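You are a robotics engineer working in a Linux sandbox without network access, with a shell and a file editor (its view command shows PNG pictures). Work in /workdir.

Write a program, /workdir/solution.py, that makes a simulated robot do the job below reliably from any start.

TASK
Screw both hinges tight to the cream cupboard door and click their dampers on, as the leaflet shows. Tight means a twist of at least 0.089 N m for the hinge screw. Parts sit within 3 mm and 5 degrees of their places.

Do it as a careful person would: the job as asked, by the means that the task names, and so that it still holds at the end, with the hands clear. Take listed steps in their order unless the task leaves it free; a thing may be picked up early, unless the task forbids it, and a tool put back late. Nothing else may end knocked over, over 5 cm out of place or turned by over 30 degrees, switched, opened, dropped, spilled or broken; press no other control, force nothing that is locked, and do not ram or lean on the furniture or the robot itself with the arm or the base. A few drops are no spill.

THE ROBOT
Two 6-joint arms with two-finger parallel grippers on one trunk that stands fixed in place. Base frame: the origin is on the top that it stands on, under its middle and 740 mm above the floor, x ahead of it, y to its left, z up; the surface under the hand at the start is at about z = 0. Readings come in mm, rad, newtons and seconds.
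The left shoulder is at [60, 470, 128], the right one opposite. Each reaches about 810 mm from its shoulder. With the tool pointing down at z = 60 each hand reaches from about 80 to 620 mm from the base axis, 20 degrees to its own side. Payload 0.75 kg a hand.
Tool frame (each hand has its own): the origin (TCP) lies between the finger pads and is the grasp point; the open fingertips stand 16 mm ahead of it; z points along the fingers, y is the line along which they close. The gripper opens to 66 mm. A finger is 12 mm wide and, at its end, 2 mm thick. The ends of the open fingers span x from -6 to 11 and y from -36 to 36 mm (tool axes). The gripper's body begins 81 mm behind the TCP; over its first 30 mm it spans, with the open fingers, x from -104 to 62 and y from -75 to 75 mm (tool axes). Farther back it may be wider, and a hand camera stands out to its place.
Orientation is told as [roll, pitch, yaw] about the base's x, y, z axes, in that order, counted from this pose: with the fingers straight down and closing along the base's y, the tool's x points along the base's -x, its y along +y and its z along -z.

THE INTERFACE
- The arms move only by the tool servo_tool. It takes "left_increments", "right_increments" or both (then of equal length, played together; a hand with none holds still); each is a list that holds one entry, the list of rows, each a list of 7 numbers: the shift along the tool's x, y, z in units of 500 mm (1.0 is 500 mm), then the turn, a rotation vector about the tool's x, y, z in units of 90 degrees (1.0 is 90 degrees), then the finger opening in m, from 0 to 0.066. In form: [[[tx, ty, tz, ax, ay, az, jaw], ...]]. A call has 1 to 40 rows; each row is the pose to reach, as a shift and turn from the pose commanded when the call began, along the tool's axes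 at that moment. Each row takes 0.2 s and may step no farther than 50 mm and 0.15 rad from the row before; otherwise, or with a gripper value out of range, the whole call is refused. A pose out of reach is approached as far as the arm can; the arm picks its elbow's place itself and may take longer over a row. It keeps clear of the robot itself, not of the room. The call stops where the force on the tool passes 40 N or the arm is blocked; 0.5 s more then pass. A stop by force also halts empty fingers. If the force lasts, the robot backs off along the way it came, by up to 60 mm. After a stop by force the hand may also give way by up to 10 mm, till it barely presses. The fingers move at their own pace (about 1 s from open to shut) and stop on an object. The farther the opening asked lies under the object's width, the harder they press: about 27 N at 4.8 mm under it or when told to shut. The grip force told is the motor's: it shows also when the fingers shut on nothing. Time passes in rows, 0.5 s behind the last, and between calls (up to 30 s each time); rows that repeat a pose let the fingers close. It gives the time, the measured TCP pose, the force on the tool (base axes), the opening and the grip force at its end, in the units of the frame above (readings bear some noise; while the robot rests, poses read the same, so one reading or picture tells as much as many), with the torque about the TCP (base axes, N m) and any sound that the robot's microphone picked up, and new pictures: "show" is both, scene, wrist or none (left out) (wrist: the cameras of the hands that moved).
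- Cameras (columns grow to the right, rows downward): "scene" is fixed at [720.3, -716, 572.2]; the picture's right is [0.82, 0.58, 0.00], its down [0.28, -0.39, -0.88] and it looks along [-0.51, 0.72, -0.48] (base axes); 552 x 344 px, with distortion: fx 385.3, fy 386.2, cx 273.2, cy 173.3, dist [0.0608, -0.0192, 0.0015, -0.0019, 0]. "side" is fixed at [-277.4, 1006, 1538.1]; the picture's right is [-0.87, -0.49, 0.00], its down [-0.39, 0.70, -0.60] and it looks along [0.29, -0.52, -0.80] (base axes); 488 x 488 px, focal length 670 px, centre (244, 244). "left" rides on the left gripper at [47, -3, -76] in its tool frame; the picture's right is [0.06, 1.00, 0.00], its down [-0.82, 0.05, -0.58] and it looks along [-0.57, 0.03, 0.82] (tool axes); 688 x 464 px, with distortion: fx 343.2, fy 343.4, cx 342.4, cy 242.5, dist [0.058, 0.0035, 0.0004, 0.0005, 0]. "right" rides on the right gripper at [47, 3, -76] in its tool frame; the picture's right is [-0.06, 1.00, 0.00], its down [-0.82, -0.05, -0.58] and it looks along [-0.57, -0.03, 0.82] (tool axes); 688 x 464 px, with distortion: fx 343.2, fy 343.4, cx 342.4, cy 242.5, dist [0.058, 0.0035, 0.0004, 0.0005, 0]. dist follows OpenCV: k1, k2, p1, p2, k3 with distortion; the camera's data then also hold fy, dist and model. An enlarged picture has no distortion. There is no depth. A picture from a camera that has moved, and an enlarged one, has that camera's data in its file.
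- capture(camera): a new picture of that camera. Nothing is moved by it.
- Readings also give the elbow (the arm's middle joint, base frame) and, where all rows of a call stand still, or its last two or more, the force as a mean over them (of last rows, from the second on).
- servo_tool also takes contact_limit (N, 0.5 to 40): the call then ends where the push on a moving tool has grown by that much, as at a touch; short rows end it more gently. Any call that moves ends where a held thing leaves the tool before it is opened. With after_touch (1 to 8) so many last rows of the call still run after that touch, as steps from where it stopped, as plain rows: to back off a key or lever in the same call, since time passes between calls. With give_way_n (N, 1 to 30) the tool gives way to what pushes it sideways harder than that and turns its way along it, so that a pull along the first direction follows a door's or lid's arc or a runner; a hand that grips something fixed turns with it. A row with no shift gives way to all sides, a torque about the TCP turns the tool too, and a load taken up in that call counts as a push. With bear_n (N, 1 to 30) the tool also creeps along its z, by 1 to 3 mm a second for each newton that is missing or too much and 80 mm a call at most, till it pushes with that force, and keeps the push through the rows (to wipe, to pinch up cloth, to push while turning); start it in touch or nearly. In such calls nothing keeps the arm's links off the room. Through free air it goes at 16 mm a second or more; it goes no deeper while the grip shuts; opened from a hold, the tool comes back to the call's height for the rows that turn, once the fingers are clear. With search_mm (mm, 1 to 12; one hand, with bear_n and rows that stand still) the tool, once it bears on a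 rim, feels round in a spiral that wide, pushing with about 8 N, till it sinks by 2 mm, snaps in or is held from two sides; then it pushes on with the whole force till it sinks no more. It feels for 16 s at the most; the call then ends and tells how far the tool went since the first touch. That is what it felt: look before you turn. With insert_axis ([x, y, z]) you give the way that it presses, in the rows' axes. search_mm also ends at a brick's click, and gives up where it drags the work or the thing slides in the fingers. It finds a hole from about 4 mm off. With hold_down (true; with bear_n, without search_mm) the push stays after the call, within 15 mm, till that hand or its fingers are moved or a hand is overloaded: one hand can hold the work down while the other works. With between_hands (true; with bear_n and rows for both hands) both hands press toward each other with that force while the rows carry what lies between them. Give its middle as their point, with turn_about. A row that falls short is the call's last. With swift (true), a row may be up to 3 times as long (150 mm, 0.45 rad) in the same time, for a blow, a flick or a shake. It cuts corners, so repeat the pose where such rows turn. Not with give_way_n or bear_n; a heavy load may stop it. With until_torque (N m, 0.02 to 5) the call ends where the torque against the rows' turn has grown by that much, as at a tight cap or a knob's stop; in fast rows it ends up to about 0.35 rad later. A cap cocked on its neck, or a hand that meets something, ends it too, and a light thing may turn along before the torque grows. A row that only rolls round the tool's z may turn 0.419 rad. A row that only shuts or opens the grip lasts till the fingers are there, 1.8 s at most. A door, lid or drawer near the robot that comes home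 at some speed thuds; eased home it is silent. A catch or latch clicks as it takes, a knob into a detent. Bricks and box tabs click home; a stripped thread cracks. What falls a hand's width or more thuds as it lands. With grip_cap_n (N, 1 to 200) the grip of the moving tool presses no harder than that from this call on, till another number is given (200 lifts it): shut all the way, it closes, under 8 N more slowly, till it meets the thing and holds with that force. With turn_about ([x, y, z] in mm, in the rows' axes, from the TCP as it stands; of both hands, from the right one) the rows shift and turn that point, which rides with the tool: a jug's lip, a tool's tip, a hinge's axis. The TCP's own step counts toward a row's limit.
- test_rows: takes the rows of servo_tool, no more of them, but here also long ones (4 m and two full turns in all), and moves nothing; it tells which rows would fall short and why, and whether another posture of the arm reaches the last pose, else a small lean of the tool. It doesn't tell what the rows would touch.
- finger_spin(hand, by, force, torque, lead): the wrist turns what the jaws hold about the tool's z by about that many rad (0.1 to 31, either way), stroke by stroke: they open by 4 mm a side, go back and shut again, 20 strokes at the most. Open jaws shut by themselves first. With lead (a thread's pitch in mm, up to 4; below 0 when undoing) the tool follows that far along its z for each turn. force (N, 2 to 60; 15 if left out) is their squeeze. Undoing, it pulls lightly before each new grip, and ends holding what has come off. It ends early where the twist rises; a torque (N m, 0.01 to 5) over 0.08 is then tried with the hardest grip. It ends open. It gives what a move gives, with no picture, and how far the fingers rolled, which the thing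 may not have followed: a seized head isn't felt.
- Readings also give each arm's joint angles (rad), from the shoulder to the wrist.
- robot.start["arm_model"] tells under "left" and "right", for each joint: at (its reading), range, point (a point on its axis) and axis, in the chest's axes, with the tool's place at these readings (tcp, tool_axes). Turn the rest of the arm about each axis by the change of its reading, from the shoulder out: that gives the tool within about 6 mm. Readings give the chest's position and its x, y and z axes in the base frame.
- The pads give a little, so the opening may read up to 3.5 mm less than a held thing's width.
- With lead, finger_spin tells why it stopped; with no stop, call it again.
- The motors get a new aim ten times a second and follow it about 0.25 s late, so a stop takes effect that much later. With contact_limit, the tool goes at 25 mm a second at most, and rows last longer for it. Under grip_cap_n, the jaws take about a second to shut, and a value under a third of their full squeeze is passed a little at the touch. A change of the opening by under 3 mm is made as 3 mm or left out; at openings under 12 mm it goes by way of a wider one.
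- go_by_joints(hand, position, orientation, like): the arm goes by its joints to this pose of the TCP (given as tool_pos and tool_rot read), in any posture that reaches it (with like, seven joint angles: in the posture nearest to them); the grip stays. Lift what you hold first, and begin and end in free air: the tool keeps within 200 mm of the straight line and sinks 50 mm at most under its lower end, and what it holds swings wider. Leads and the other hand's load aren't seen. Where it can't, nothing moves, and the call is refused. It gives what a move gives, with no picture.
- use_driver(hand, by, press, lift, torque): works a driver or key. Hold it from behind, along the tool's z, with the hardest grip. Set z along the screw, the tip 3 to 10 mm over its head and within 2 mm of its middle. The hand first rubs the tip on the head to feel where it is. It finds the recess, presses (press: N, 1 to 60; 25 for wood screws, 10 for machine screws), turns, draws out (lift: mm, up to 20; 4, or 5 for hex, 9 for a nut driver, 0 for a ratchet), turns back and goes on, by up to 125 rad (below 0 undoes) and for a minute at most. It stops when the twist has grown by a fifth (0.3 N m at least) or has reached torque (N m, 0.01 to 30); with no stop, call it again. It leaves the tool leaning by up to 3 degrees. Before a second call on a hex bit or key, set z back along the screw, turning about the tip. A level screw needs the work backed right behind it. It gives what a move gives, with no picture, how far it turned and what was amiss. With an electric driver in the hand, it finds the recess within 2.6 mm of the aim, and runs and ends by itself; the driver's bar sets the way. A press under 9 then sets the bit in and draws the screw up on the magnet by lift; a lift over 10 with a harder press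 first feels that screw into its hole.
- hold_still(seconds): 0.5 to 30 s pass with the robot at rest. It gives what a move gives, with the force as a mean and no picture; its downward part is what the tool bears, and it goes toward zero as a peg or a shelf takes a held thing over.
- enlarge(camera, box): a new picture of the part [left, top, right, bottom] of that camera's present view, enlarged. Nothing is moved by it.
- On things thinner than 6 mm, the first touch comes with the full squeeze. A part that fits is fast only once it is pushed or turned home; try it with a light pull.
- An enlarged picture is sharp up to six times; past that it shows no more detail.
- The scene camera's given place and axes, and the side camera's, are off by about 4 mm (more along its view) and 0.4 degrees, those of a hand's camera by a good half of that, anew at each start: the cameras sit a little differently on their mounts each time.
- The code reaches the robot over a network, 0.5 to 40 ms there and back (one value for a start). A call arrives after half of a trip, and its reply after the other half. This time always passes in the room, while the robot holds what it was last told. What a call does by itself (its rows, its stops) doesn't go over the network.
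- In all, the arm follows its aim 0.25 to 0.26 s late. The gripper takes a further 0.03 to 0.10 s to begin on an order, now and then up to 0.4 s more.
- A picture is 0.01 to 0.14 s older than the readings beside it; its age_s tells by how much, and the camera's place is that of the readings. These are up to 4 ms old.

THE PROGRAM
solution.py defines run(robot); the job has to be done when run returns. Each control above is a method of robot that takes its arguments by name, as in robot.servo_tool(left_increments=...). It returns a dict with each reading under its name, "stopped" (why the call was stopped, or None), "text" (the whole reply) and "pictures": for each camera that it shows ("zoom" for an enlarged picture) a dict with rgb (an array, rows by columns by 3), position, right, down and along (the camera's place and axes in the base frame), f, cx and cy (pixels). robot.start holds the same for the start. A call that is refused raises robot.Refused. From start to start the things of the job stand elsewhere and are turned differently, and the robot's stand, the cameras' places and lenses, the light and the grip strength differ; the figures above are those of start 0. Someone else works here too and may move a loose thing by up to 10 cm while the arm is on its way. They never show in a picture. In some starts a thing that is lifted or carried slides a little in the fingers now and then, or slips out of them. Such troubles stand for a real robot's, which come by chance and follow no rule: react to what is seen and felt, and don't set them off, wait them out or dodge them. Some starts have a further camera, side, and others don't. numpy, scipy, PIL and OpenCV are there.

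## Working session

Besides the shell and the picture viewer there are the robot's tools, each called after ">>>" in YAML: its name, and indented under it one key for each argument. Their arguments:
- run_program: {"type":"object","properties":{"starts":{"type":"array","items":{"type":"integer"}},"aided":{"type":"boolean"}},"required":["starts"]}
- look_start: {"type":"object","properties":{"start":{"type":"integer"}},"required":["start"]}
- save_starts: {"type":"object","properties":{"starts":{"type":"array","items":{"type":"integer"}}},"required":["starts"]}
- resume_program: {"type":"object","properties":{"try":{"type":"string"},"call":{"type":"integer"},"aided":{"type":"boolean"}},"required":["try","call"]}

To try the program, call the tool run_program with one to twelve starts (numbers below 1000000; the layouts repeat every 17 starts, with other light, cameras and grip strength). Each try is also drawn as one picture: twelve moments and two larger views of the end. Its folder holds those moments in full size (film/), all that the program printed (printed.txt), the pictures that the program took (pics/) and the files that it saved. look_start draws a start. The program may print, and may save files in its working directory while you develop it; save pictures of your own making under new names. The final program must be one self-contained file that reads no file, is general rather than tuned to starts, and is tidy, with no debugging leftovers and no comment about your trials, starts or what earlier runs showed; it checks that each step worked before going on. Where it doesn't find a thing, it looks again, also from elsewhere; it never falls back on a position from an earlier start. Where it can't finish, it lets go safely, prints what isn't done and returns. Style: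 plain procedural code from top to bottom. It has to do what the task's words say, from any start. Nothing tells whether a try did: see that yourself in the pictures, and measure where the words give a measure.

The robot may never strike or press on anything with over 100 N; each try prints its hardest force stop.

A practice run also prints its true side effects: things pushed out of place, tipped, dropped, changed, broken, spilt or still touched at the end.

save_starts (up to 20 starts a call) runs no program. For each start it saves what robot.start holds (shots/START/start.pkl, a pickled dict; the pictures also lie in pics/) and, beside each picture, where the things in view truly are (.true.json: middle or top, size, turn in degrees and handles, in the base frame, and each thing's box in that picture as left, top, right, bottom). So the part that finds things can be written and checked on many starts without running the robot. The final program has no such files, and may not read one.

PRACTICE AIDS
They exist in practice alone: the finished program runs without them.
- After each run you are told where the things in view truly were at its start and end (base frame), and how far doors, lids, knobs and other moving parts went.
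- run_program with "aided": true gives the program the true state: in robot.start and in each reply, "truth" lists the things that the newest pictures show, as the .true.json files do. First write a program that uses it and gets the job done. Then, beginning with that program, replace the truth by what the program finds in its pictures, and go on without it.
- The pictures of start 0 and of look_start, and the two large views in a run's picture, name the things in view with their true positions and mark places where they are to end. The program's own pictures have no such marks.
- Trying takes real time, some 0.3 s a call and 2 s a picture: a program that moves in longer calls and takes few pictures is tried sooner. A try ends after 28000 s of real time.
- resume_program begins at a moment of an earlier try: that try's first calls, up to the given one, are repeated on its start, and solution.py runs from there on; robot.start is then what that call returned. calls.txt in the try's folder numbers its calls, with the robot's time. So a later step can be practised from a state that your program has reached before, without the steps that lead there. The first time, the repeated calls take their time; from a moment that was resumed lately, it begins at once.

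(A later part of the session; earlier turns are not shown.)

View /workdir/v/a.png

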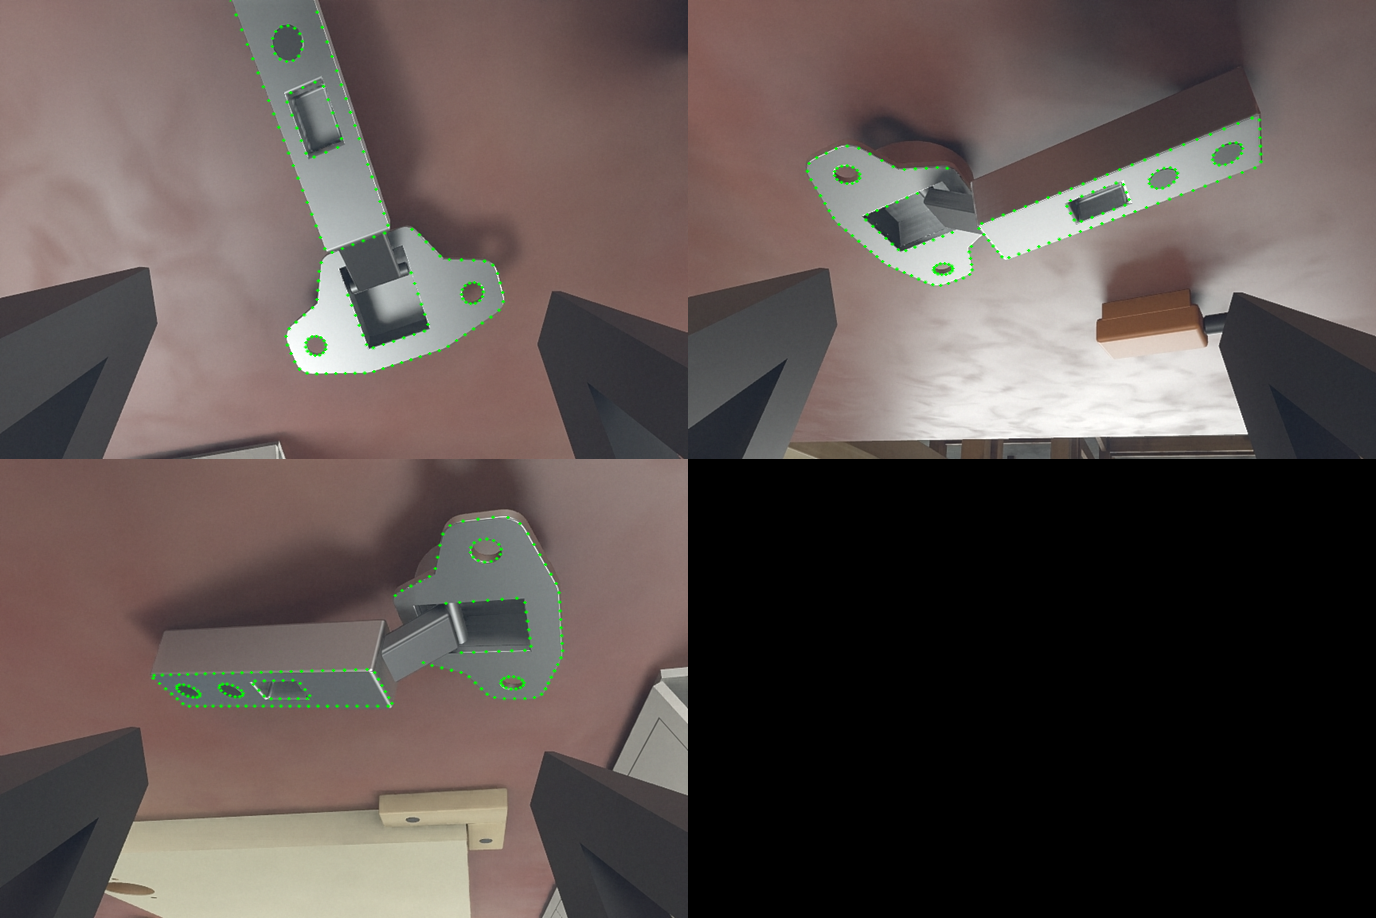

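```bash
cd /workdir; ls; cat build.sh; cat src/a_geometry.py
```

```text
H.pkl
H2.pkl
an.py
an2.py
an3.py
build.sh
dev.py
fits.pkl
lib.py
lib0.py
lib1.py
lst.py
m.py
mont.py
pics
plot.py
runs
shots
solution.py
src
start0
t.py
t2.py
v
vis1.py
viz.py
cd /workdir; cat src/[a-y]_*.py dev.py m.py > solution.py; cat src/[a-y]_*.py dev.py > lib.py; python3 -c "import solution"
"""Fits two cup hinges to the cupboard door, screws them tight and clicks their dampers on.

Lengths are in mm and angles in rad. Poses are 4 x 4 matrices in the work frame: its origin
lies on the table under the middle of the door, x points away from the robot and z up.
"""
import cv2
import numpy as np
from scipy import ndimage
from scipy.optimize import least_squares
from scipy.spatial.transform import Rotation

# ---------------------------------------------------------------- geometry

UP = np.array([0.0, 0.0, 1.0])
DOWN = np.diag([-1.0, 1.0, -1.0])
inverse = np.linalg.inv
norm = np.linalg.norm


def turn(vector):
    return cv2.Rodrigues(np.array(vector, float))[0]


def turn_vector(rotation):
    return Rotation.from_matrix(rotation).as_rotvec()


def about_y(angle):
    c, s = np.cos(angle), np.sin(angle)
    return np.array([[c, 0, s], [0, 1, 0], [-s, 0, c]])


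def about_z(angle):
    c, s = np.cos(angle), np.sin(angle)
    return np.array([[c, -s, 0], [s, c, 0], [0, 0, 1]])


def pose(position=(0, 0, 0), rotation=np.eye(3)):
    matrix = np.eye(4)
    matrix[:3, :3] = rotation
    matrix[:3, 3] = position
    return matrix


def apply(frame, points):
    return np.asarray(points, float) @ frame[:3, :3].T + frame[:3, 3]


def shifted(frame, shift):
    return pose(frame[:3, 3] + shift, frame[:3, :3])


def nudged(frame, change):
    """The frame moved by a shift and turned by a rotation vector about its own origin."""
    return pose(frame[:3, 3] + change[:3], turn(change[3:]) @ frame[:3, :3])


def gap(goal, frame):
    """The change that nudges the frame onto the goal."""
    return np.r_[goal[:3, 3] - frame[:3, 3], turn_vector(goal[:3, :3] @ frame[:3, :3].T)]


def wrap(angle):
    return (angle + np.pi) % (2 * np.pi) - np.pi


def heading(vector):
    return np.arctan2(vector[1], vector[0])


def level(angle):
    return np.array([np.cos(angle), np.sin(angle), 0.0])


def attitude(yaw, pitch=0.0, roll=0.0):
    """A tool rotation. At a positive pitch the fingers point back, toward the hand camera's side."""
    return about_z(yaw) @ about_y(pitch) @ turn([roll, 0, 0]) @ DOWN


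def grid(xs, ys, zs):
    return np.stack(np.meshgrid(xs, ys, zs, indexing='ij'), -1).reshape(-1, 3).astype(float)


# ---------------------------------------------------------------- the arms' kinematics

SHOULDER = {'left': np.array([60.0, 470.0, 128.0]), 'right': np.array([60.0, -470.0, 128.0])}
UPPER_ARM = np.array([59.5, 0.0, 300.0])
FOREARM = 300.0
HAND = 199.8
LOWEST = np.array([-3.05, -1.81, 0.42, -3.05, 0.2, -3.05])
HIGHEST = np.array([3.05, 1.22, 3.1, 3.05, 2.19, 3.05])
MOUNT = {'left': pose([47, -2.8, -75.7], turn([-0.48984, -0.4622, 1.4595])),
         'right': pose([47, 2.8, -75.7], turn([-0.46875, -0.4986, 1.5743]))}


def chain(side, q):
    """Elbow, wrist, tool pose and joint axes in the base frame, as the motors read them."""
    waist = about_z(q[0])
    forearm = waist @ about_y(q[1] + q[2])
    rolled = forearm @ about_z(q[3])
    hand = rolled @ about_y(q[4]) @ about_z(q[5])
    elbow = SHOULDER[side] + waist @ about_y(q[1]) @ UPPER_ARM
    wrist = elbow + FOREARM * forearm[:, 2]
    axes = np.array([UP, waist[:, 1], waist[:, 1], forearm[:, 2], rolled[:, 1], hand[:, 2]])
    return elbow, wrist, pose(wrist + HAND * hand[:, 2], hand), axes


def forward(side, q):
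    return chain(side, q)[2]


def backward(side, tool):
    """The elbow-up joint angles for a tool pose; beyond reach the arm comes out straight."""
    reach = tool[:3, 3] - HAND * tool[:3, 2] - SHOULDER[side]
    upper, span = norm(UPPER_ARM), norm(reach)
    kink = np.arctan2(UPPER_ARM[0], UPPER_ARM[2])
    bend = np.arccos(np.clip((span ** 2 - upper ** 2 - FOREARM ** 2) / (2 * upper * FOREARM), -1, 1))
    lift = np.arctan2(norm(reach[:2]), reach[2]) - np.arctan2(FOREARM * np.sin(bend), upper + FOREARM * np.cos(bend))
    rest = (about_z(heading(reach)) @ about_y(lift + bend)).T @ tool[:3, :3]
    return np.array([heading(reach), lift - kink, bend + kink, heading(rest[:, 2]),
                     np.arccos(np.clip(rest[2, 2], -1, 1)), np.arctan2(rest[2, 1], -rest[2, 0])])


def loads(side, q):
    """The torque of the arm's own weight on each joint, roughly, in N m."""
    elbow, wrist, tool, axes = chain(side, q)
    masses = np.array([1.0, 0.9, 0.8])
    centres = np.array([(SHOULDER[side] + elbow) / 2, (elbow + wrist) / 2, apply(tool, [-10, 0, 80 - HAND])])
    pivots = np.array([SHOULDER[side], SHOULDER[side], elbow, wrist, wrist, wrist])
    carried = np.array([[1, 1, 1], [1, 1, 1], [0, 1, 1], [0, 0, 1], [0, 0, 1], [0, 0, 1]]) * masses
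    levers = carried @ centres - carried.sum(1)[:, None] * pivots
    return 9.81e-3 * (axes[:, 1] * levers[:, 0] - axes[:, 0] * levers[:, 1])


def tool_at(arm, q):
    """Where the tool truly is when the motors read q."""
    true = q + arm['offset'] + arm['flex'] * loads(arm['side'], q)
    return arm['base'] @ forward(arm['side'], true)


def joints_for(arm, tool):
    """What the motors read when the tool truly is at this pose."""
    q = backward(arm['side'], inverse(arm['base']) @ tool) - arm['offset']
    return q - arm['flex'] * loads(arm['side'], q)


def within_range(q, margin=0.05):
    return bool(np.all(q > LOWEST + margin) and np.all(q < HIGHEST - margin))


def tool_now(arm):
    return tool_at(arm, arm['q'])


def camera_now(arm):
    return tool_now(arm) @ arm['mount']
```

```bash
cd /workdir; cat src/b_motion.py src/c_door.py
```

```text
# ---------------------------------------------------------------- moving an arm

SAG = np.array([0, -1.2, -9.5, 0, 0, 0]) * 1e-3
SAG_PER_LOAD = np.array([0, -2.6, 0, -17, -8, 0]) * 1e-3
FRICTION = np.array([4.5, 4.1, 7.0, 1.5, 1.0, 4.0]) * 1e-3
FRICTION_PER_LOAD = np.array([0, 1.13, 0, 0, 0, 0]) * 1e-3
STEP = np.array([1.6, 1.6, 2.5, 0.4, 0.4, 2.5]) * 1e-3      # the least that a joint can be moved by


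def new_arm(side, reply):
    arm = dict(side=side, base=np.eye(4), offset=np.zeros(6), flex=np.zeros(6), mount=MOUNT[side],
               drag=np.zeros((2, 6)), jaw=66.0, load=np.zeros((0, 4)), views=[], fit=np.zeros(24), synced=False)
    take_readings(arm, reply)
    arm['aim'] = arm['q'] + lag(arm, arm['q'], np.zeros(6))
    return arm


def take_readings(arm, reply):
    side = arm['side']
    rotation = Rotation.from_euler('xyz', reply[side + '_tool_rot']).as_matrix() @ DOWN
    arm['q'] = backward(side, pose(reply[side + '_tool_pos'], rotation))
    arm['width'] = float(reply[side + '_grip_width'])
    arm['reply'] = reply


def lag(arm, q, way):
    """How far the aim has to lead each joint that moves this way (-1, 0 or 1) against sag and friction."""
    weight = loads(arm['side'], q)
    learned = (arm['drag'][0] * (1 - way) + arm['drag'][1] * (1 + way)) / 2
    return SAG + SAG_PER_LOAD * weight + (FRICTION + FRICTION_PER_LOAD * abs(weight)) * way + learned


def synchronise(robot, arm):
    """Gives the motors a known aim again after a call that changed it. For free air only."""
    aim = arm['q'] + lag(arm, arm['q'], np.zeros(6))
    tool = forward(arm['side'], aim)
    angles = Rotation.from_matrix(tool[:3, :3] @ DOWN).as_euler('xyz')
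    try:
        reply = robot.go_by_joints(hand=arm['side'], position=tool[:3, 3].tolist(), orientation=angles.tolist(),
                                   like=list(arm['reply'][arm['side'] + '_joint angles']))
    except robot.Refused:
        return
    take_readings(arm, reply)
    arm['aim'], arm['synced'] = aim, not reply['stopped']


def lose_aim(arm):
    arm['aim'], arm['synced'] = arm['q'] + lag(arm, arm['q'], np.zeros(6)), False


def play(robot, arm, aims, **options):
    """Sends the motors through these aims, one a row. False if the arm was stopped on its way."""
    side, steps, last = arm['side'], [], arm['aim']
    for aim in aims:
        change = gap(forward(side, aim), forward(side, last))
        count = int(max(norm(change[:3]) / 42, norm(change[3:]) / 0.13, abs(aim - last).max() / 0.13)) + 1
        steps += [last + (aim - last) * (i + 1) / count for i in range(count)]
        last = aim
    while steps:
        origin, rows = inverse(forward(side, arm['aim'])), []
        while steps and len(rows) < 40 and (not rows or norm(rows[-1][3:6]) < 1.6):
            arm['aim'] = steps.pop(0)
            row = origin @ forward(side, arm['aim'])
            rows.append(np.r_[row[:3, 3] / 500, turn_vector(row[:3, :3]) / (np.pi / 2), arm['jaw'] / 1000].tolist())
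        reply = robot.servo_tool(**{side + '_increments': [rows]}, **options)
        take_readings(arm, reply)
        if reply['stopped'] or any('out of reach' in key for key in reply):
            lose_aim(arm)
            return False
    return True


def leads(arm, start, path):
    """The aims that take the joints from start through a list of readings, ahead by their lag."""
    aims, way, last = [], np.zeros(6), start
    for i, q in enumerate(path):
        ahead = path[min(i + 1, len(path) - 1)] - last
        moving = abs(ahead) > STEP
        way, last = np.where(moving, np.sign(ahead), way), np.where(moving, q, last)
        aims.append(q + lag(arm, q, way))
    return aims


def eased(count):
    """Fractions of a way that starts briskly and ends gently."""
    t = np.arange(1, count + 1) / count
    return 1 - (1 - t) ** 2 * (1 + t)


def swing(robot, arm, stops):
    """Turns the joints evenly through a list of readings, and learns their lag at its end anew."""
    path, last = [], arm['q']
    for q in stops:
        change = q - last
        length = norm(gap(forward(arm['side'], q), forward(arm['side'], last))[:3])
        path += [last + change * t for t in eased(int(max(abs(change).max() / 0.1, length / 32)) + 2)]
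        last = q
    if not play(robot, arm, leads(arm, arm['q'], path)):
        return False
    miss = np.clip(last - arm['q'], -0.008, 0.008) * (abs(change) > 0.04)
    arm['drag'] += miss * np.array([np.where(change < 0, 0.4, 0.15), np.where(change > 0, 0.4, 0.15)])
    return True


def slide(robot, arm, goal, speed=12.0):
    """Moves the tool along a straight line, by about speed mm a row."""
    here = tool_now(arm)
    change = gap(goal, here)
    count = int(max(norm(change[:3]), norm(change[3:]) * 200) / speed) + 2
    path = [joints_for(arm, nudged(here, change * t)) for t in eased(count)]
    return all(within_range(q, 0.0) for q in path) and play(robot, arm, leads(arm, arm['q'], path))


def rise(robot, arm, height, speed=12.0):
    return slide(robot, arm, shifted(tool_now(arm), UP * height), speed)


def hover(robot, arm, goal, point=(0, 0, 16), tolerance=0.6, tries=6):
    """Comes down on the goal from above, again and again, till a point of the tool is right over its place.

    The joints stick and slip on short ways, but end alike after like strokes.
    """
    aside = np.cross(UP, level(arm['q'][0]))
    correction, hub = np.zeros(6), pose(point)
    for attempt in range(tries):
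        end = nudged(goal @ hub, correction) @ inverse(hub)
        path = [joints_for(arm, shifted(end, UP * up + aside * off))
                for up, off in ((16, 3), (20, 7), (20, 3.5), (18, 0), (13.5, 0), (9, 0), (4.5, 0), (0, 0))]
        if not all(within_range(q, 0.0) for q in path) or not play(robot, arm, leads(arm, arm['q'], path)):
            return False
        miss = gap(goal @ hub, tool_now(arm) @ hub)
        if norm(miss[:2]) < tolerance * (1 + 0.12 * attempt) and abs(miss[2]) < 2.5:
            return True
        correction += miss * (0.9 if attempt == 0 else 0.5)
    return norm(miss[:2]) < 3 * tolerance


def push(robot, arm, shift, speed=3.0, **options):
    """Moves the aim on by a shift. Against something firm the tool then presses about 1 N for each mm."""
    here = tool_now(arm)
    change = joints_for(arm, shifted(here, shift)) - joints_for(arm, here)
    count = int(norm(shift) / speed) + 1
    return play(robot, arm, [arm['aim'] + change * (i + 1) / count for i in range(count)], **options)


def set_jaw(robot, arm, width, **options):
    """Opens or shuts the fingers and waits till they rest."""
    arm['jaw'] = float(width)
    for _ in range(4):
        before = arm['width']
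        play(robot, arm, [arm['aim']] * 3, **options)
        if abs(arm['width'] - width) < 1.0 or abs(arm['width'] - before) < 0.4:
            break


# ---------------------------------------------------------------- pictures


def project(picture, points, camera=None):
    camera = picture['pose'] if camera is None else camera
    local = (np.asarray(points, float) - camera[:3, 3]) @ camera[:3, :3]
    depth = np.maximum(local[..., 2], 1e-3)
    x, y = local[..., 0] / depth, local[..., 1] / depth
    if 'dist' in picture:
        k1, k2, p1, p2, k3 = picture['dist']
        r2 = np.minimum(x * x + y * y, 4)
        scale = 1 + r2 * (k1 + r2 * (k2 + r2 * k3))
        x, y = x * scale + 2 * p1 * x * y + p2 * (r2 + 2 * x * x), y * scale + p1 * (r2 + 2 * y * y) + 2 * p2 * x * y
    return np.stack([picture['f'] * x + picture['cx'], picture.get('fy', picture['f']) * y + picture['cy']], -1)


def rays(picture, pixels):
    matrix = np.array([[picture['f'], 0, picture['cx']], [0, picture.get('fy', picture['f']), picture['cy']], [0, 0, 1]])
    flat = cv2.undistortPoints(np.array(pixels, float).reshape(-1, 1, 2), matrix,
                               np.array(picture.get('dist', np.zeros(5)), float)).reshape(-1, 2)
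    return np.c_[flat, np.ones(len(flat))] @ picture['pose'][:3, :3].T


def on_plane(picture, pixels, height):
    eye, ways = picture['pose'][:3, 3], rays(picture, pixels)
    return eye + ways * ((height - eye[2]) / np.minimum(ways[:, 2], -0.05))[:, None]


def sample(image, pixels):
    """The image's values at these pixels, and zero outside of it."""
    flat = np.clip(pixels, -9, 9999).astype(np.float32).reshape(-1, 2)
    block = np.vstack([flat, np.zeros((-len(flat) % 512, 2), np.float32)]).reshape(-1, 512, 2)
    values = cv2.remap(image, block, None, cv2.INTER_LINEAR)
    return values.reshape((-1,) + image.shape[2:])[:len(flat)].reshape(pixels.shape[:-1] + image.shape[2:])


def blurred(image, sigma):
    return cv2.GaussianBlur(np.asarray(image, np.float32), (0, 0), sigma)


def finger_points(width, sign):
    """Corners of one finger in the tool frame."""
    sections = [(16, -2.6, 6.9, 1.8), (-10, -7, 12, 9), (-45, -16, 20, 24), (-81, -20, 20, 26)]
    return np.array([[x, sign * (width / 2 + y), z] for z, x0, x1, thick in sections
                     for x in (x0, x1) for y in (0, thick)], float)


def dress(picture, arm):
    """Adds the camera's true pose, and a mask of what the hand's own fingers leave free."""
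    picture = dict(picture, pose=camera_now(arm))
    free = np.ones(picture['rgb'].shape[:2], np.uint8)
    for sign in (-1, 1):
        corners = project(picture, finger_points(arm['width'], sign)[:12], arm['mount'])
        cv2.fillConvexPoly(free, cv2.convexHull(np.clip(corners, -9999, 9999).astype(np.int32)), 0)
    picture['free'] = cv2.erode(free, np.ones((9, 9), np.uint8), borderValue=0).astype(np.float32)
    return picture


def look(robot, arm):
    return dress(robot.capture(camera=arm['side'])['pictures'][arm['side']], arm)


def zoom(robot, arm, centre, radius):
    """An enlarged picture of the ball round a point, or None if that is out of view."""
    lens, camera = robot.start['pictures'][arm['side']], camera_now(arm)
    middle = project(lens, centre, camera)
    half = max(39.0, lens['f'] * radius / max((centre - camera[:3, 3]) @ camera[:3, 2], 30))
    size = np.array(lens['rgb'].shape[1::-1])
    if np.any(middle < 0) or np.any(middle > size):
        return None
    half = np.minimum([1.48 * half, half], size / 2)
    middle = np.clip(middle, half, size - half)
    box = np.r_[middle - half, middle + half].round().astype(int).tolist()
    return dress(robot.enlarge(camera=arm['side'], box=box)['pictures']['zoom'], arm)


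# ---------------------------------------------------------------- the door, and calibration on it

DOOR_HALF = np.array([123.0, 173.0])
DOOR_TOP = 18.0
BORES = np.array([[-100.5, 100.0, DOOR_TOP], [-100.5, -100.0, DOOR_TOP]])
BORE_RADIUS = 17.4
SCREW_PLACES = np.array([[6.0, 24.0, 0.0], [6.0, -24.0, 0.0]])       # from the middle of a cup
PILOTS = (BORES[:, None] + SCREW_PLACES).reshape(-1, 3)
CALIBRATION_SPREAD = np.r_[[0.04] * 6, [0.001, 0.002, 0.003, 0.02, 0.02, 0.02],
                           [3, 3, 5, 0.005, 0.005, 0.005], [60, 60, 5, 0.008, 0.008, 0.05]]


def ring(centre, radius, count):
    angles = np.arange(count) * 2 * np.pi / count
    outward = np.c_[np.cos(angles), np.sin(angles), np.zeros(count)]
    return np.asarray(centre, float) + radius * outward, outward


def outline(corners, height, spacing):
    """Points along a counter-clockwise polygon, with their outward normals."""
    points, normals = [], []
    for a, b in zip(np.array(corners, float), np.roll(corners, -1, 0)):
        count = max(1, int(round(norm(b - a) / spacing)))
        for t in (np.arange(count) + 0.5) / count:
            points.append([*(a + (b - a) * t), height])
            normals.append(np.array([b[1] - a[1], a[0] - b[0], 0]) / norm(b - a))
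    return np.array(points), np.array(normals)


def rectangle(x0, x1, y0, y1):
    return [(x0, y0), (x1, y0), (x1, y1), (x0, y1)]


def door_edges():
    """Points on the rim of the door's top face, with normals that point away from the cream."""
    parts = [outline(rectangle(-DOOR_HALF[0], DOOR_HALF[0], -DOOR_HALF[1], DOOR_HALF[1]), DOOR_TOP, 6.5)]
    for bore in BORES:
        points, outward = ring(bore, BORE_RADIUS, 28)
        parts.append((points, -outward))
    return np.vstack([p for p, _ in parts]), np.vstack([n for _, n in parts])


def edge_normals(picture, points, normals, tangents, camera=None):
    """The pixels of edge points and the edges' normals in the picture."""
    pixels = project(picture, points, camera)
    along = project(picture, points + 0.3 * tangents, camera) - pixels
    across = np.stack([along[..., 1], -along[..., 0]], -1) / (norm(along, axis=-1)[..., None] + 1e-9)
    side = ((project(picture, points + 0.3 * normals, camera) - pixels) * across).sum(-1)
    return pixels, across * np.where(side < 0, -1, 1)[..., None]


def peaks(strength, offsets):
    """For each row the offset of its highest value, finer than the sampling, and that value."""
    best = np.clip(strength.argmax(1), 1, len(offsets) - 2)
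    a, b, c = (strength[np.arange(len(best)), best + k] for k in (-1, 0, 1))
    fine = np.clip(0.5 * (a - c) / np.minimum(a - 2 * b + c, -1e-6), -1, 1)
    return offsets[best] + fine * (offsets[1] - offsets[0]), b


def find_pilots(picture, camera, green, cream):
    """Which pilot holes show as dark dots near their expected pixels, and where."""
    found, pixels = [], []
    for i, expected in enumerate(project(picture, PILOTS, camera)):
        radius = picture['f'] * 2.3 / max((PILOTS[i] - camera[:3, 3]) @ camera[:3, 2], 30)
        half = int(2 * radius + 7)
        x, y = expected.round().astype(int) - half
        patch = green[max(y, 0):max(y + 2 * half + 1, 0), max(x, 0):max(x + 2 * half + 1, 0)]
        if patch.shape != (2 * half + 1, 2 * half + 1):
            continue
        labels, count = ndimage.label(patch < 0.8 * cream)
        for label in range(1, count + 1):
            dot = labels == label
            if dot.sum() != dot[1:-1, 1:-1].sum() or dot.sum() > 12 * radius ** 2 + 20:
                continue
            dot = ndimage.binary_dilation(dot, iterations=2)
            around = np.median(patch[ndimage.binary_dilation(dot) & ~dot])
            weights = np.clip(around - patch, 0, 0.5 * around) * dot + 1e-9
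            centre = np.array(ndimage.center_of_mass(weights))[::-1] + (x, y)
            if norm(centre - expected) < 4:
                found.append(i)
                pixels.append(centre)
    return found, np.array(pixels).reshape(-1, 2)


def swing_onto_door(picture, green, cream, points, normals):
    """Turns the camera till the door's rim lies between cream and table."""
    rgb, camera = picture['rgb'].astype(np.float32), picture['pose']
    red = (rgb[..., 0] > 1.2 * rgb[..., 2]) & (green < 0.8 * cream)
    for width, step, count in ((7.5, 0.044, 3), (3.75, 0.017, 2)):
        inner, outer = blurred(green > 0.85 * cream, width / 3), blurred(red, width / 3)
        span = np.arange(-count, count + 1) * step
        cameras = [camera @ pose(rotation=turn(v)) for v in grid(span, span, span)]
        camera = max(cameras, key=lambda c: (sample(inner, project(picture, points - normals * width, c))
                                             * sample(outer, project(picture, points + normals * width, c))).sum())
    return camera


def locate_camera(picture, rough):
    """The camera's pose from the door's rim, bores and pilot holes, with its weights; None if it is unsure."""
    green, camera = blurred(picture['rgb'][..., 1], 0.7), picture['pose']
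    points, normals = door_edges()
    tangents = np.cross(normals, UP)
    face = project(picture, grid(np.linspace(-80, 100, 8), np.linspace(-150, 150, 8), [DOOR_TOP]))
    face = face[sample(picture['free'], face) > 0.5]
    if len(face) < 6:
        return None
    cream = np.percentile(sample(green, face), 80)
    if rough:
        camera = swing_onto_door(picture, green, cream, points, normals)
    for reach in (16, 12, 8, 5, 3, 2)[0 if rough else 2:]:
        pixels, across = edge_normals(picture, points, normals, tangents, camera)
        offsets = np.arange(-reach - 3, reach + 3.01, 0.5)
        profile = sample(green, pixels[:, None] + offsets[:, None] * across[:, None])
        inside = np.c_[np.repeat(profile[:, :1], 3, 1), profile[:, :-7]] > 0.8 * cream
        drop = (profile[:, :-4] - profile[:, 4:]) * inside * (1 - 0.3 * abs(offsets[2:-2]) / (reach + 3))
        offset, strength = peaks(drop, offsets[2:-2])
        seen = pixels + offset[:, None] * across
        beyond = sample(picture['rgb'], seen + 3 * across).astype(float)
        good = ((strength > 0.08 * cream) & (abs(offset) < reach) & (sample(picture['free'], seen) > 0.9)
                & (beyond[:, 0] > 1.15 * beyond[:, 2]))
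        if good.sum() < 40:
            return None
        pilots, dots = find_pilots(picture, camera, green, cream) if reach < 6 else ([], np.zeros((0, 2)))

        def errors(change):
            moved = nudged(camera, change * [1, 1, 1, 0.01, 0.01, 0.01])
            return np.r_[((project(picture, points[good], moved) - seen[good]) * across[good]).sum(1),
                         2 * (project(picture, PILOTS[pilots], moved) - dots).ravel(), 0.003 * change]

        fit = least_squares(errors, np.zeros(6), loss='cauchy', f_scale=reach / 5, max_nfev=12)
        camera = nudged(camera, fit.x * [1, 1, 1, 0.01, 0.01, 0.01])
    if np.median(abs(fit.fun)) > 0.35:
        return None
    information = fit.jac.T @ fit.jac / 0.4 ** 2
    spread = np.linalg.inv(information) + np.diag([0.1, 0.1, 0.1, 0.06, 0.06, 0.06]) ** 2
    return camera, np.linalg.cholesky(np.linalg.inv(spread)).T * [1, 1, 1, 100, 100, 100]


def set_calibration(arm, fit):
    values = fit * CALIBRATION_SPREAD
    arm.update(fit=fit, offset=values[:6], flex=values[6:12],
               mount=MOUNT[arm['side']] @ pose(values[12:15], turn(values[15:18])),
               base=pose(values[18:21], turn(values[21:24])) @ arm['first base'])


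def calibrate(arm):
    """Fits joint offsets, flex, camera mount and the arm's place to all its views of the door."""
    def errors(fit):
        set_calibration(arm, fit)
        return np.concatenate([fit] + [weights @ gap(tool_at(arm, q) @ arm['mount'], camera)
                                       for q, camera, weights in arm['views']])

    fit = least_squares(errors, arm['fit'], loss='soft_l1', f_scale=2.0, max_nfev=10, ftol=1e-3)
    set_calibration(arm, fit.x)
    return np.median(abs(fit.fun[24:]))


def find_door(picture):
    """The door's rough pose, from the largest cream patch of about its size; None without one."""
    cells = grid(np.arange(200, 680, 3), np.arange(-400, 400, 3), [DOOR_TOP]).reshape(160, -1, 3)
    pixels = project(picture, cells)
    rgb = sample(picture['rgb'], pixels).astype(np.float32)
    bright = np.percentile(rgb[..., 1][rgb[..., 1] > 0], 93)
    cream = (rgb[..., 1] > 0.75 * bright) & (rgb[..., 1] > 0.88 * rgb[..., 0]) & (rgb[..., 2] < 0.97 * rgb[..., 1])
    hidden = sample(picture['free'], pixels) < 0.5
    votes = np.where(hidden, 0, np.where(cream, 1, -1)).astype(np.float32)
    size = (2 * DOOR_HALF[::-1] / 3).astype(int)
    score = cv2.blur(votes, tuple(size), borderType=cv2.BORDER_CONSTANT)
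    best = np.unravel_index(score.argmax(), score.shape)
    return pose(cells[best] * [1, 1, 0]) if score.max() > 0.25 else None
```

```bash
cd /workdir; cat src/d_parts.py dev.py m.py viz.py; cat runs/011_start6/solution.py | tail -60
```

```text
# ---------------------------------------------------------------- the shapes of the parts

FLANGE = 2.0
HINGE_TILT = np.radians(12)
HINGE_ARM_TOP = 16.0
SOCKET = -49.7
DAMPER_TOP = 17.3
SCREW_LENGTH = 15.0
HEAD_HEIGHT = 4.0
SCREW_TILT = np.radians(9)


def edge_model(parts):
    points, normals = (np.vstack(column) for column in zip(*parts))
    return points, normals, np.cross(normals, UP)


def hinge_edges():
    """The edges of a hinge's upper faces. Its origin is on the flange over the cup; its arm runs along -x."""
    half = [(19.4, 11.7), (14, 28.5), (12.5, 31), (10, 32), (1.5, 32), (-1, 30.7), (-2.2, 28.3), (-5.8, 19),
            (-15.6, 14.2), (-17.3, 12.5)]
    flange = outline([(x, -y) for x, y in half[::-1]] + half, 0, 3.0)
    pocket = outline(rectangle(-13.2, 12.2, -9.5, 9.5), 0, 3.0)
    parts = [(points[points[:, 0] > limit], normals[points[:, 0] > limit])
             for (points, normals), limit in ((flange, -17), (pocket, -6))]
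    parts += [outline(rectangle(-88.3, -20.3, -8.4, 8.4), HINGE_ARM_TOP, 3.0),
              outline(rectangle(SOCKET - 7.2, SOCKET + 7.2, -4.5, 4.5), HINGE_ARM_TOP, 3.0)]
    parts += [ring(place, 3.05, 14) for place in SCREW_PLACES]
    parts += [ring([x, 0, HINGE_ARM_TOP], 3.4, 14) for x in (-66, -81)]
    return edge_model(parts)


def hinge_lying(position, yaw, tilted, floor=0.0):
    """A hinge that rests on its cup and on the end of its arm, or level on a bar."""
    height, tilt = (17.0, HINGE_TILT) if tilted else (14.0, 0.0)
    return pose([position[0], position[1], floor + height], about_z(yaw) @ about_y(-tilt))


# ---------------------------------------------------------------- fitting shapes to pictures


def contrast(picture, sigma):
    """The picture's colours on a scale where equal ratios are equal steps, with hue stressed."""
    red, green, blue = np.log(blurred(picture['rgb'], sigma) + 12).transpose(2, 0, 1)
    return np.dstack([green, 2.5 * (red - green), 1.5 * (green - blue)])


def fit_edges(pictures, model, frame, spread, reaches=(3.0, 1.5, 0.8, 0.5)):
    """Moves a frame till its model's edges lie on those in the pictures.

    spread tells how far the frame may be off along and about its own axes; reaches are in mm.
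    Returns the frame and the share of the edges in view that were found.
    """
    images = [contrast(picture, 1.0) for picture in pictures]
    change, share = np.zeros(6), 0.0

    def moved(values):
        return frame @ pose(values[:3] * spread[:3], turn(values[3:] * spread[3:]))

    for reach in reaches:
        placed, matches, in_view = moved(change), [], 0
        for picture, image in zip(pictures, images):
            local, normals, tangents = model(apply(inverse(placed), picture['pose'][:3, 3]))
            points = apply(placed, local)
            pixels, across = edge_normals(picture, points, normals @ placed[:3, :3].T, tangents @ placed[:3, :3].T)
            scale = picture['f'] / np.mean((points - picture['pose'][:3, 3]) @ picture['pose'][:3, 2])
            span = max(reach * scale, 2.0)
            offsets = np.linspace(-span, span, int(4 * span) + 1)
            line = pixels[:, None] + offsets[:, None] * across[:, None]
            step = norm(sample(image, line + 1.2 * across[:, None]) - sample(image, line - 1.2 * across[:, None]), axis=-1)
            offset, strength = peaks(np.minimum(step, 0.15 + 0.3 * step) * (1 - 0.5 * (offsets / span) ** 2), offsets)
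            visible = sample(picture['free'], line[:, [0, -1]]).min(1) > 0.9
            good = visible & (strength > 0.04) & (abs(offset) < 0.9 * span)
            in_view += visible.sum()
            matches.append((picture, local[good], (pixels + offset[:, None] * across)[good], across[good] / scale))
        if sum(len(match[1]) for match in matches) < 12:
            return frame, 0.0

        def errors(values):
            return np.concatenate([((project(picture, apply(moved(values), local)) - seen) * across).sum(1)
                                   for picture, local, seen, across in matches])

        def cost(values):
            miss = errors(values) / (reach / 4)
            return np.r_[np.sign(miss) * np.sqrt(np.log1p(miss ** 2)), values]

        change = least_squares(cost, change, max_nfev=10).x
        share = np.sum(abs(errors(change)) < 0.6 * reaches[-1]) / in_view
    return moved(change), share


HINGE_EDGES = hinge_edges()


def hinge_model(eye):
    """The edges of the hinge that its own arm does not hide from an eye in its frame."""
    points = HINGE_EDGES[0]
    seen = np.ones(len(points), bool)
    for height in (2.0, 9.0, HINGE_ARM_TOP):
        crossing = points + (eye - points) * (height / max(eye[2], 30.0))
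        seen &= (points[:, 2] > 1) | (crossing[:, 0] > -17) | (abs(crossing[:, 1]) > 9.5)
    return [column[seen] for column in HINGE_EDGES]


# ---- dev only
import pickle, time, os
np.set_printoptions(precision=2,suppress=True,linewidth=200)
LOG=[]; PICS=[]
class Spy:
    def __init__(s,robot,n=0): s.r=robot; s.start=robot.start; s.Refused=robot.Refused; s.n=n; s.truth=robot.start.get('truth'); s.t=robot.start.get('time')
    def __getattr__(s,name):
        def f(**k):
            s.n+=1
            r=getattr(s.r,name)(**k)
            if 'time' in r: s.t=r['time']
            LOG.append((s.n,name,k,{a:b for a,b in r.items() if a not in('pictures',)}))
            return r
        return f
def keep(robot,tag,p,**k):
    if p is not None: PICS.append(dict(p,tag=tag,n=robot.n,free=p['free'].astype(np.uint8),**k))
    return p
def save(robot,name,state):
    pickle.dump((robot.n,state,{k:{a:b for a,b in v.items()} for k,v in robot.start['pictures'].items()}),open(f'{name}.pkl','wb')); print('saved',name,'call',robot.n,'t',robot.t)
def load(robot,path):
    n,state,pics=pickle.load(open(path,'rb')); s=Spy(robot,n); s.start=dict(robot.start,pictures=pics); return s,state
def dump():
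    pickle.dump(LOG,open('log.pkl','wb')); pickle.dump(PICS,open('pics.pkl','wb'))
def say(robot,arm,tag='',goal=None,point=(0,0,16)):
    r=arm['reply']; h=arm['side']; t=tool_now(arm)
    print(robot.n,tag,h[0],'p',apply(t,point),'' if goal is None else 'miss %s %s'%(apply(t,point)-apply(goal,point),np.degrees(gap(t,goal)[3:])),'F',r[h+'_ft_force'],'w',r[h+'_grip_width'],r[h+'_gripper_force'],r['stopped'] or '')
def aimed(target,R,dist,spot=(-.25,0,.97)):
    return pose(np.array(target)-R@np.array(spot)*dist-R@np.array([47,0,-76]),R)
def go(robot,arm,G,up=0):
    q=joints_for(arm,G)
    if not within_range(q): print('unreachable',q); return False
    st=[joints_for(arm,shifted(tool_now(arm),UP*up)),joints_for(arm,shifted(G,UP*up))] if up else []
    return swing(robot,arm,[s for s in st if within_range(s)]+[q])
def leaned(yaw,toward,angle):
    """fingers swung toward this heading by the angle"""
    return turn(np.cross(-UP,level(toward))*angle)@attitude(yaw)
rad=np.radians
def run(robot):
    robot,arms=load(robot,'/workdir/runs/011_start6/cal.pkl')
    try: main(robot,arms)
    finally: dump()
def main(robot,arms):
    for a in arms.values(): a['drag']*=0
    D=np.array([430,30,0.])
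    def views(arm,tag,P,rad_,V):
        P=np.array(P,float); b=heading(P+D-SHOULDER[arm['side']])
        for y,t,a,d in V:
            G=aimed(P,leaned(b+rad(y),b+rad(t),rad(a)),d)
            if not go(robot,arm,G,40): continue
            keep(robot,tag,zoom(robot,arm,P,rad_),side=arm['side']); print(tag,robot.n,G[:3,3])
    L,R=arms['left'],arms['right']
    V=[(0,0,0,170),(0,0,40,170),(90,90,38,170),(-90,-90,38,170)]
    views(L,'hinge',np.array([524,346,11])-D,62,V)
    views(L,'damper',np.array([490,447,9])-D,35,V)
    views(L,'damper2',np.array([221,215,9])-D,35,[(0,0,0,170),(0,0,45,170)])
    views(L,'rest',[-150,100,18],70,[(0,0,0,200),(0,0,35,200)])
    go(robot,L,pose(np.array([230,330,290])-D,attitude(0)),100)
    views(R,'screw',np.array([215,-134,3])-D,14,[(0,0,0,150),(0,0,35,150),(90,90,35,150)])
    views(R,'rest',[-150,-100,18],70,[(0,0,0,200),(0,0,35,200)])
    go(robot,R,pose([-90,-60,120],attitude(0)),60)
    go(robot,L,aimed([-90,-60,190],leaned(rad(-60),rad(-60),rad(60)),330),0); keep(robot,'grip',look(robot,L),other=tool_now(R)); keep(robot,'grip',zoom(robot,L,np.array([-90,-60,210]),130),other=tool_now(R))
    go(robot,R,pose([-90,-60,120],attitude(rad(120))),0); keep(robot,'grip',zoom(robot,L,np.array([-90,-60,210]),130),other=tool_now(R))
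    go(robot,R,pose([-90,-60,120],attitude(rad(30))),0); keep(robot,'grip',zoom(robot,L,np.array([-90,-60,210]),130),other=tool_now(R))
    save(robot,'st',arms)
from lib import *
def pics(run,tag=None): return [p for p in pickle.load(open(f'runs/{run}/pics.pkl','rb')) if tag is None or p['tag'] in (tag if isinstance(tag,(list,tuple)) else [tag])]
def sheet(ims,cols=2,scale=1.,out='v/a.png'):
    ims=[cv2.resize(np.ascontiguousarray(i),None,fx=scale,fy=scale,interpolation=cv2.INTER_CUBIC if scale>1 else cv2.INTER_AREA) for i in ims]
    h=max(i.shape[0] for i in ims); w=max(i.shape[1] for i in ims); rows=(len(ims)+cols-1)//cols
    M=np.zeros((rows*h,cols*w,3),np.uint8)
    for k,i in enumerate(ims): M[k//cols*h:k//cols*h+i.shape[0],k%cols*w:k%cols*w+i.shape[1]]=i if i.ndim==3 else i[...,None]
    cv2.imwrite(out,M[...,::-1])
def dots(p,P,col=(0,255,0),im=None,r=1):
    im=p['rgb'].copy() if im is None else im
    for u in project(p,P).reshape(-1,2):
        if abs(u).max()<5000: cv2.circle(im,tuple((u*16).astype(int).tolist()),int(r*16),col,-1,cv2.LINE_AA,4)
    return im
def flat(p,F,x0,x1,y0,y1,s=8,g=10):
    xs=np.arange(x0,x1,1/s); ys=np.arange(y1,y0,-1/s); X,Y=np.meshgrid(xs,ys)
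    im=np.ascontiguousarray(sample(p['rgb'],project(p,apply(F,np.stack([X,Y,0*X],-1)))))
    if g:
        for x in np.arange(np.ceil(x0/g)*g,x1,g):
            for y in np.arange(np.ceil(y0/g)*g,y1,g): cv2.drawMarker(im,(int(round((x-x0)*s)),int(round((y1-y)*s))),(0,255,0),cv2.MARKER_CROSS,15 if x==0 and y==0 else 5)
    return im
def tri(obs):
    A=np.zeros((3,3));b=np.zeros(3);L=[]
    for p,u in obs:
        d=rays(p,u)[0]; d/=norm(d); M=np.eye(3)-np.outer(d,d); A+=M; b+=M@p['pose'][:3,3]; L.append((M,p['pose'][:3,3]))
    x=np.linalg.solve(A,b); return x,[round(norm(M@(x-o)),2) for M,o in L]
            return r
        return f
def keep(robot,tag,p,**k):
    if p is not None: PICS.append(dict(p,tag=tag,n=robot.n,free=p['free'].astype(np.uint8),**k))
    return p
def save(robot,name,state):
    pickle.dump((robot.n,state,{k:{a:b for a,b in v.items()} for k,v in robot.start['pictures'].items()}),open(f'{name}.pkl','wb')); print('saved',name,'call',robot.n,'t',robot.t)
def load(robot,path):
    n,state,pics=pickle.load(open(path,'rb')); s=Spy(robot,n); s.start=dict(robot.start,pictures=pics); return s,state
def dump():
    pickle.dump(LOG,open('log.pkl','wb')); pickle.dump(PICS,open('pics.pkl','wb'))
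def say(robot,arm,tag='',goal=None,point=(0,0,16)):
    r=arm['reply']; h=arm['side']; t=tool_now(arm)
    print(robot.n,tag,h[0],'p',apply(t,point),'' if goal is None else 'miss %s %s'%(apply(t,point)-apply(goal,point),np.degrees(gap(t,goal)[3:])),'F',r[h+'_ft_force'],'w',r[h+'_grip_width'],r[h+'_gripper_force'],r['stopped'] or '')
def swing(robot,arm,goal):
    q=joints_for(arm,goal); d=q-arm['q']
    n=int(max(abs(d).max()/.09,norm(gap(goal,tool_now(arm))[:3])/30))+2
    return follow(robot,arm,[arm['q']+d*t for t in eased(n)])
def aimed(target,yaw,pitch,roll,dist,spot=(-.35,0,.94)):
    R=attitude(*np.radians([yaw,pitch,roll]))
    return pose(np.array(target)-R@np.array(spot)*dist-R@np.array([47,0,-76]),R)
def run(robot):
    robot=Spy(robot)
    try: main(robot)
    finally: dump()
def main(robot):
    arms={s:new_arm(s,robot.start) for s in('left','right')}
    door=np.array([t for t in robot.start['truth'] if t['name']=='cupboard door'][0]['centre'])*[1,1,0]
    for s,arm in arms.items():
        t=tool_now(arm); slide(robot,arm,shifted(t,[0,0,max(0,300-t[2,3])]),25); synchronise(robot,arm)
        sg=1 if s=='left' else -1
        swing(robot,arm,pose([230,sg*330,290],attitude(0))); say(robot,arm,'park')
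    for s,arm in arms.items():
        sg=1 if s=='left' else -1
        swing(robot,arm,pose([290,sg*30,300],attitude(0,.1)))
        p=look(robot,arm); D=find_door(p); print('door',D[:3,3],door)
        arm['base']=arm['first base']=inverse(D)
        V=[(0,5,0,400,0),(-60,5,0,360,0),(50,10,0,360,30),(0,28,0,300,40),(0,-15,0,280,60),(20,0,25,260,60),(-20,0,-25,260,60),(-110,0,0,260,60),(-70,35,0,240,70),(100,0,0,240,70),(0,0,0,200,90),(-60,-30,0,220,90),(130,-35,0,230,70),(45,30,0,220,80),(-150,0,0,230,60)]
        for i,(y,pt,rl,d,ty) in enumerate(V):
            G=aimed([-70,sg*ty,18],sg*y,pt,sg*rl,d)
            if not within_range(joints_for(arm,G)): print('skip',i,joints_for(arm,G)); continue
            swing(robot,arm,G); miss=gap(tool_now(arm),G)[:3]
            p=keep(robot,'cal',look(robot,arm),side=s,q=arm['q']); t0=time.time()
            f=locate_camera(p,len(arm['views'])<4)
            if f is None: print('nofit',i); continue
            e=gap(f[0],p['pose']); arm['views'].append((arm['q'],*f)); c=calibrate(arm)
            print(s[0],i,'z',G[2,3].round(),'miss',miss,'pred',e[:3],np.degrees(e[3:]),'res',round(c,2),'cpu',round(time.time()-t0,1))
        print((arm['fit']*CALIBRATION_SPREAD*np.r_[[1000]*12,1,1,1,1000,1000,1000,1,1,1,1000,1000,1000]).reshape(4,6),arm['base'][:3,3])
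        for pt,yw in((0,0),(45,-60*sg),(-35,-60*sg)):
            G=pose([-50,sg*60,70],attitude(np.radians(yw),np.radians(pt)))
            if not within_range(joints_for(arm,G)): print('skip',pt); continue
            swing(robot,arm,G); n=robot.n; ok=settle(robot,arm,G); say(robot,arm,'settle %d %s'%(robot.n-n,ok),G)
            for k in range(2):
                G=shifted(G,[0,0,-8]); slide(robot,arm,G,4); say(robot,arm,'  down',G); n=robot.n; ok=settle(robot,arm,G); say(robot,arm,'  settle %d %s'%(robot.n-n,ok),G)
        G=pose([0,sg*20,70],attitude(0)); swing(robot,arm,G)
        for w in(30,12):
            set_jaw(robot,arm,w); keep(robot,'tips',zoom(robot,arm,apply(tool_now(arm),[2,0,16]),14),side=s,q=arm['q'],w=arm['width'],mount=arm['mount'])
        set_jaw(robot,arm,66)
        swing(robot,arm,shifted(G,[0,0,200])); swing(robot,arm,pose(np.array([230,sg*330,290])-door,attitude(0)))
    save(robot,'cal',arms)
```

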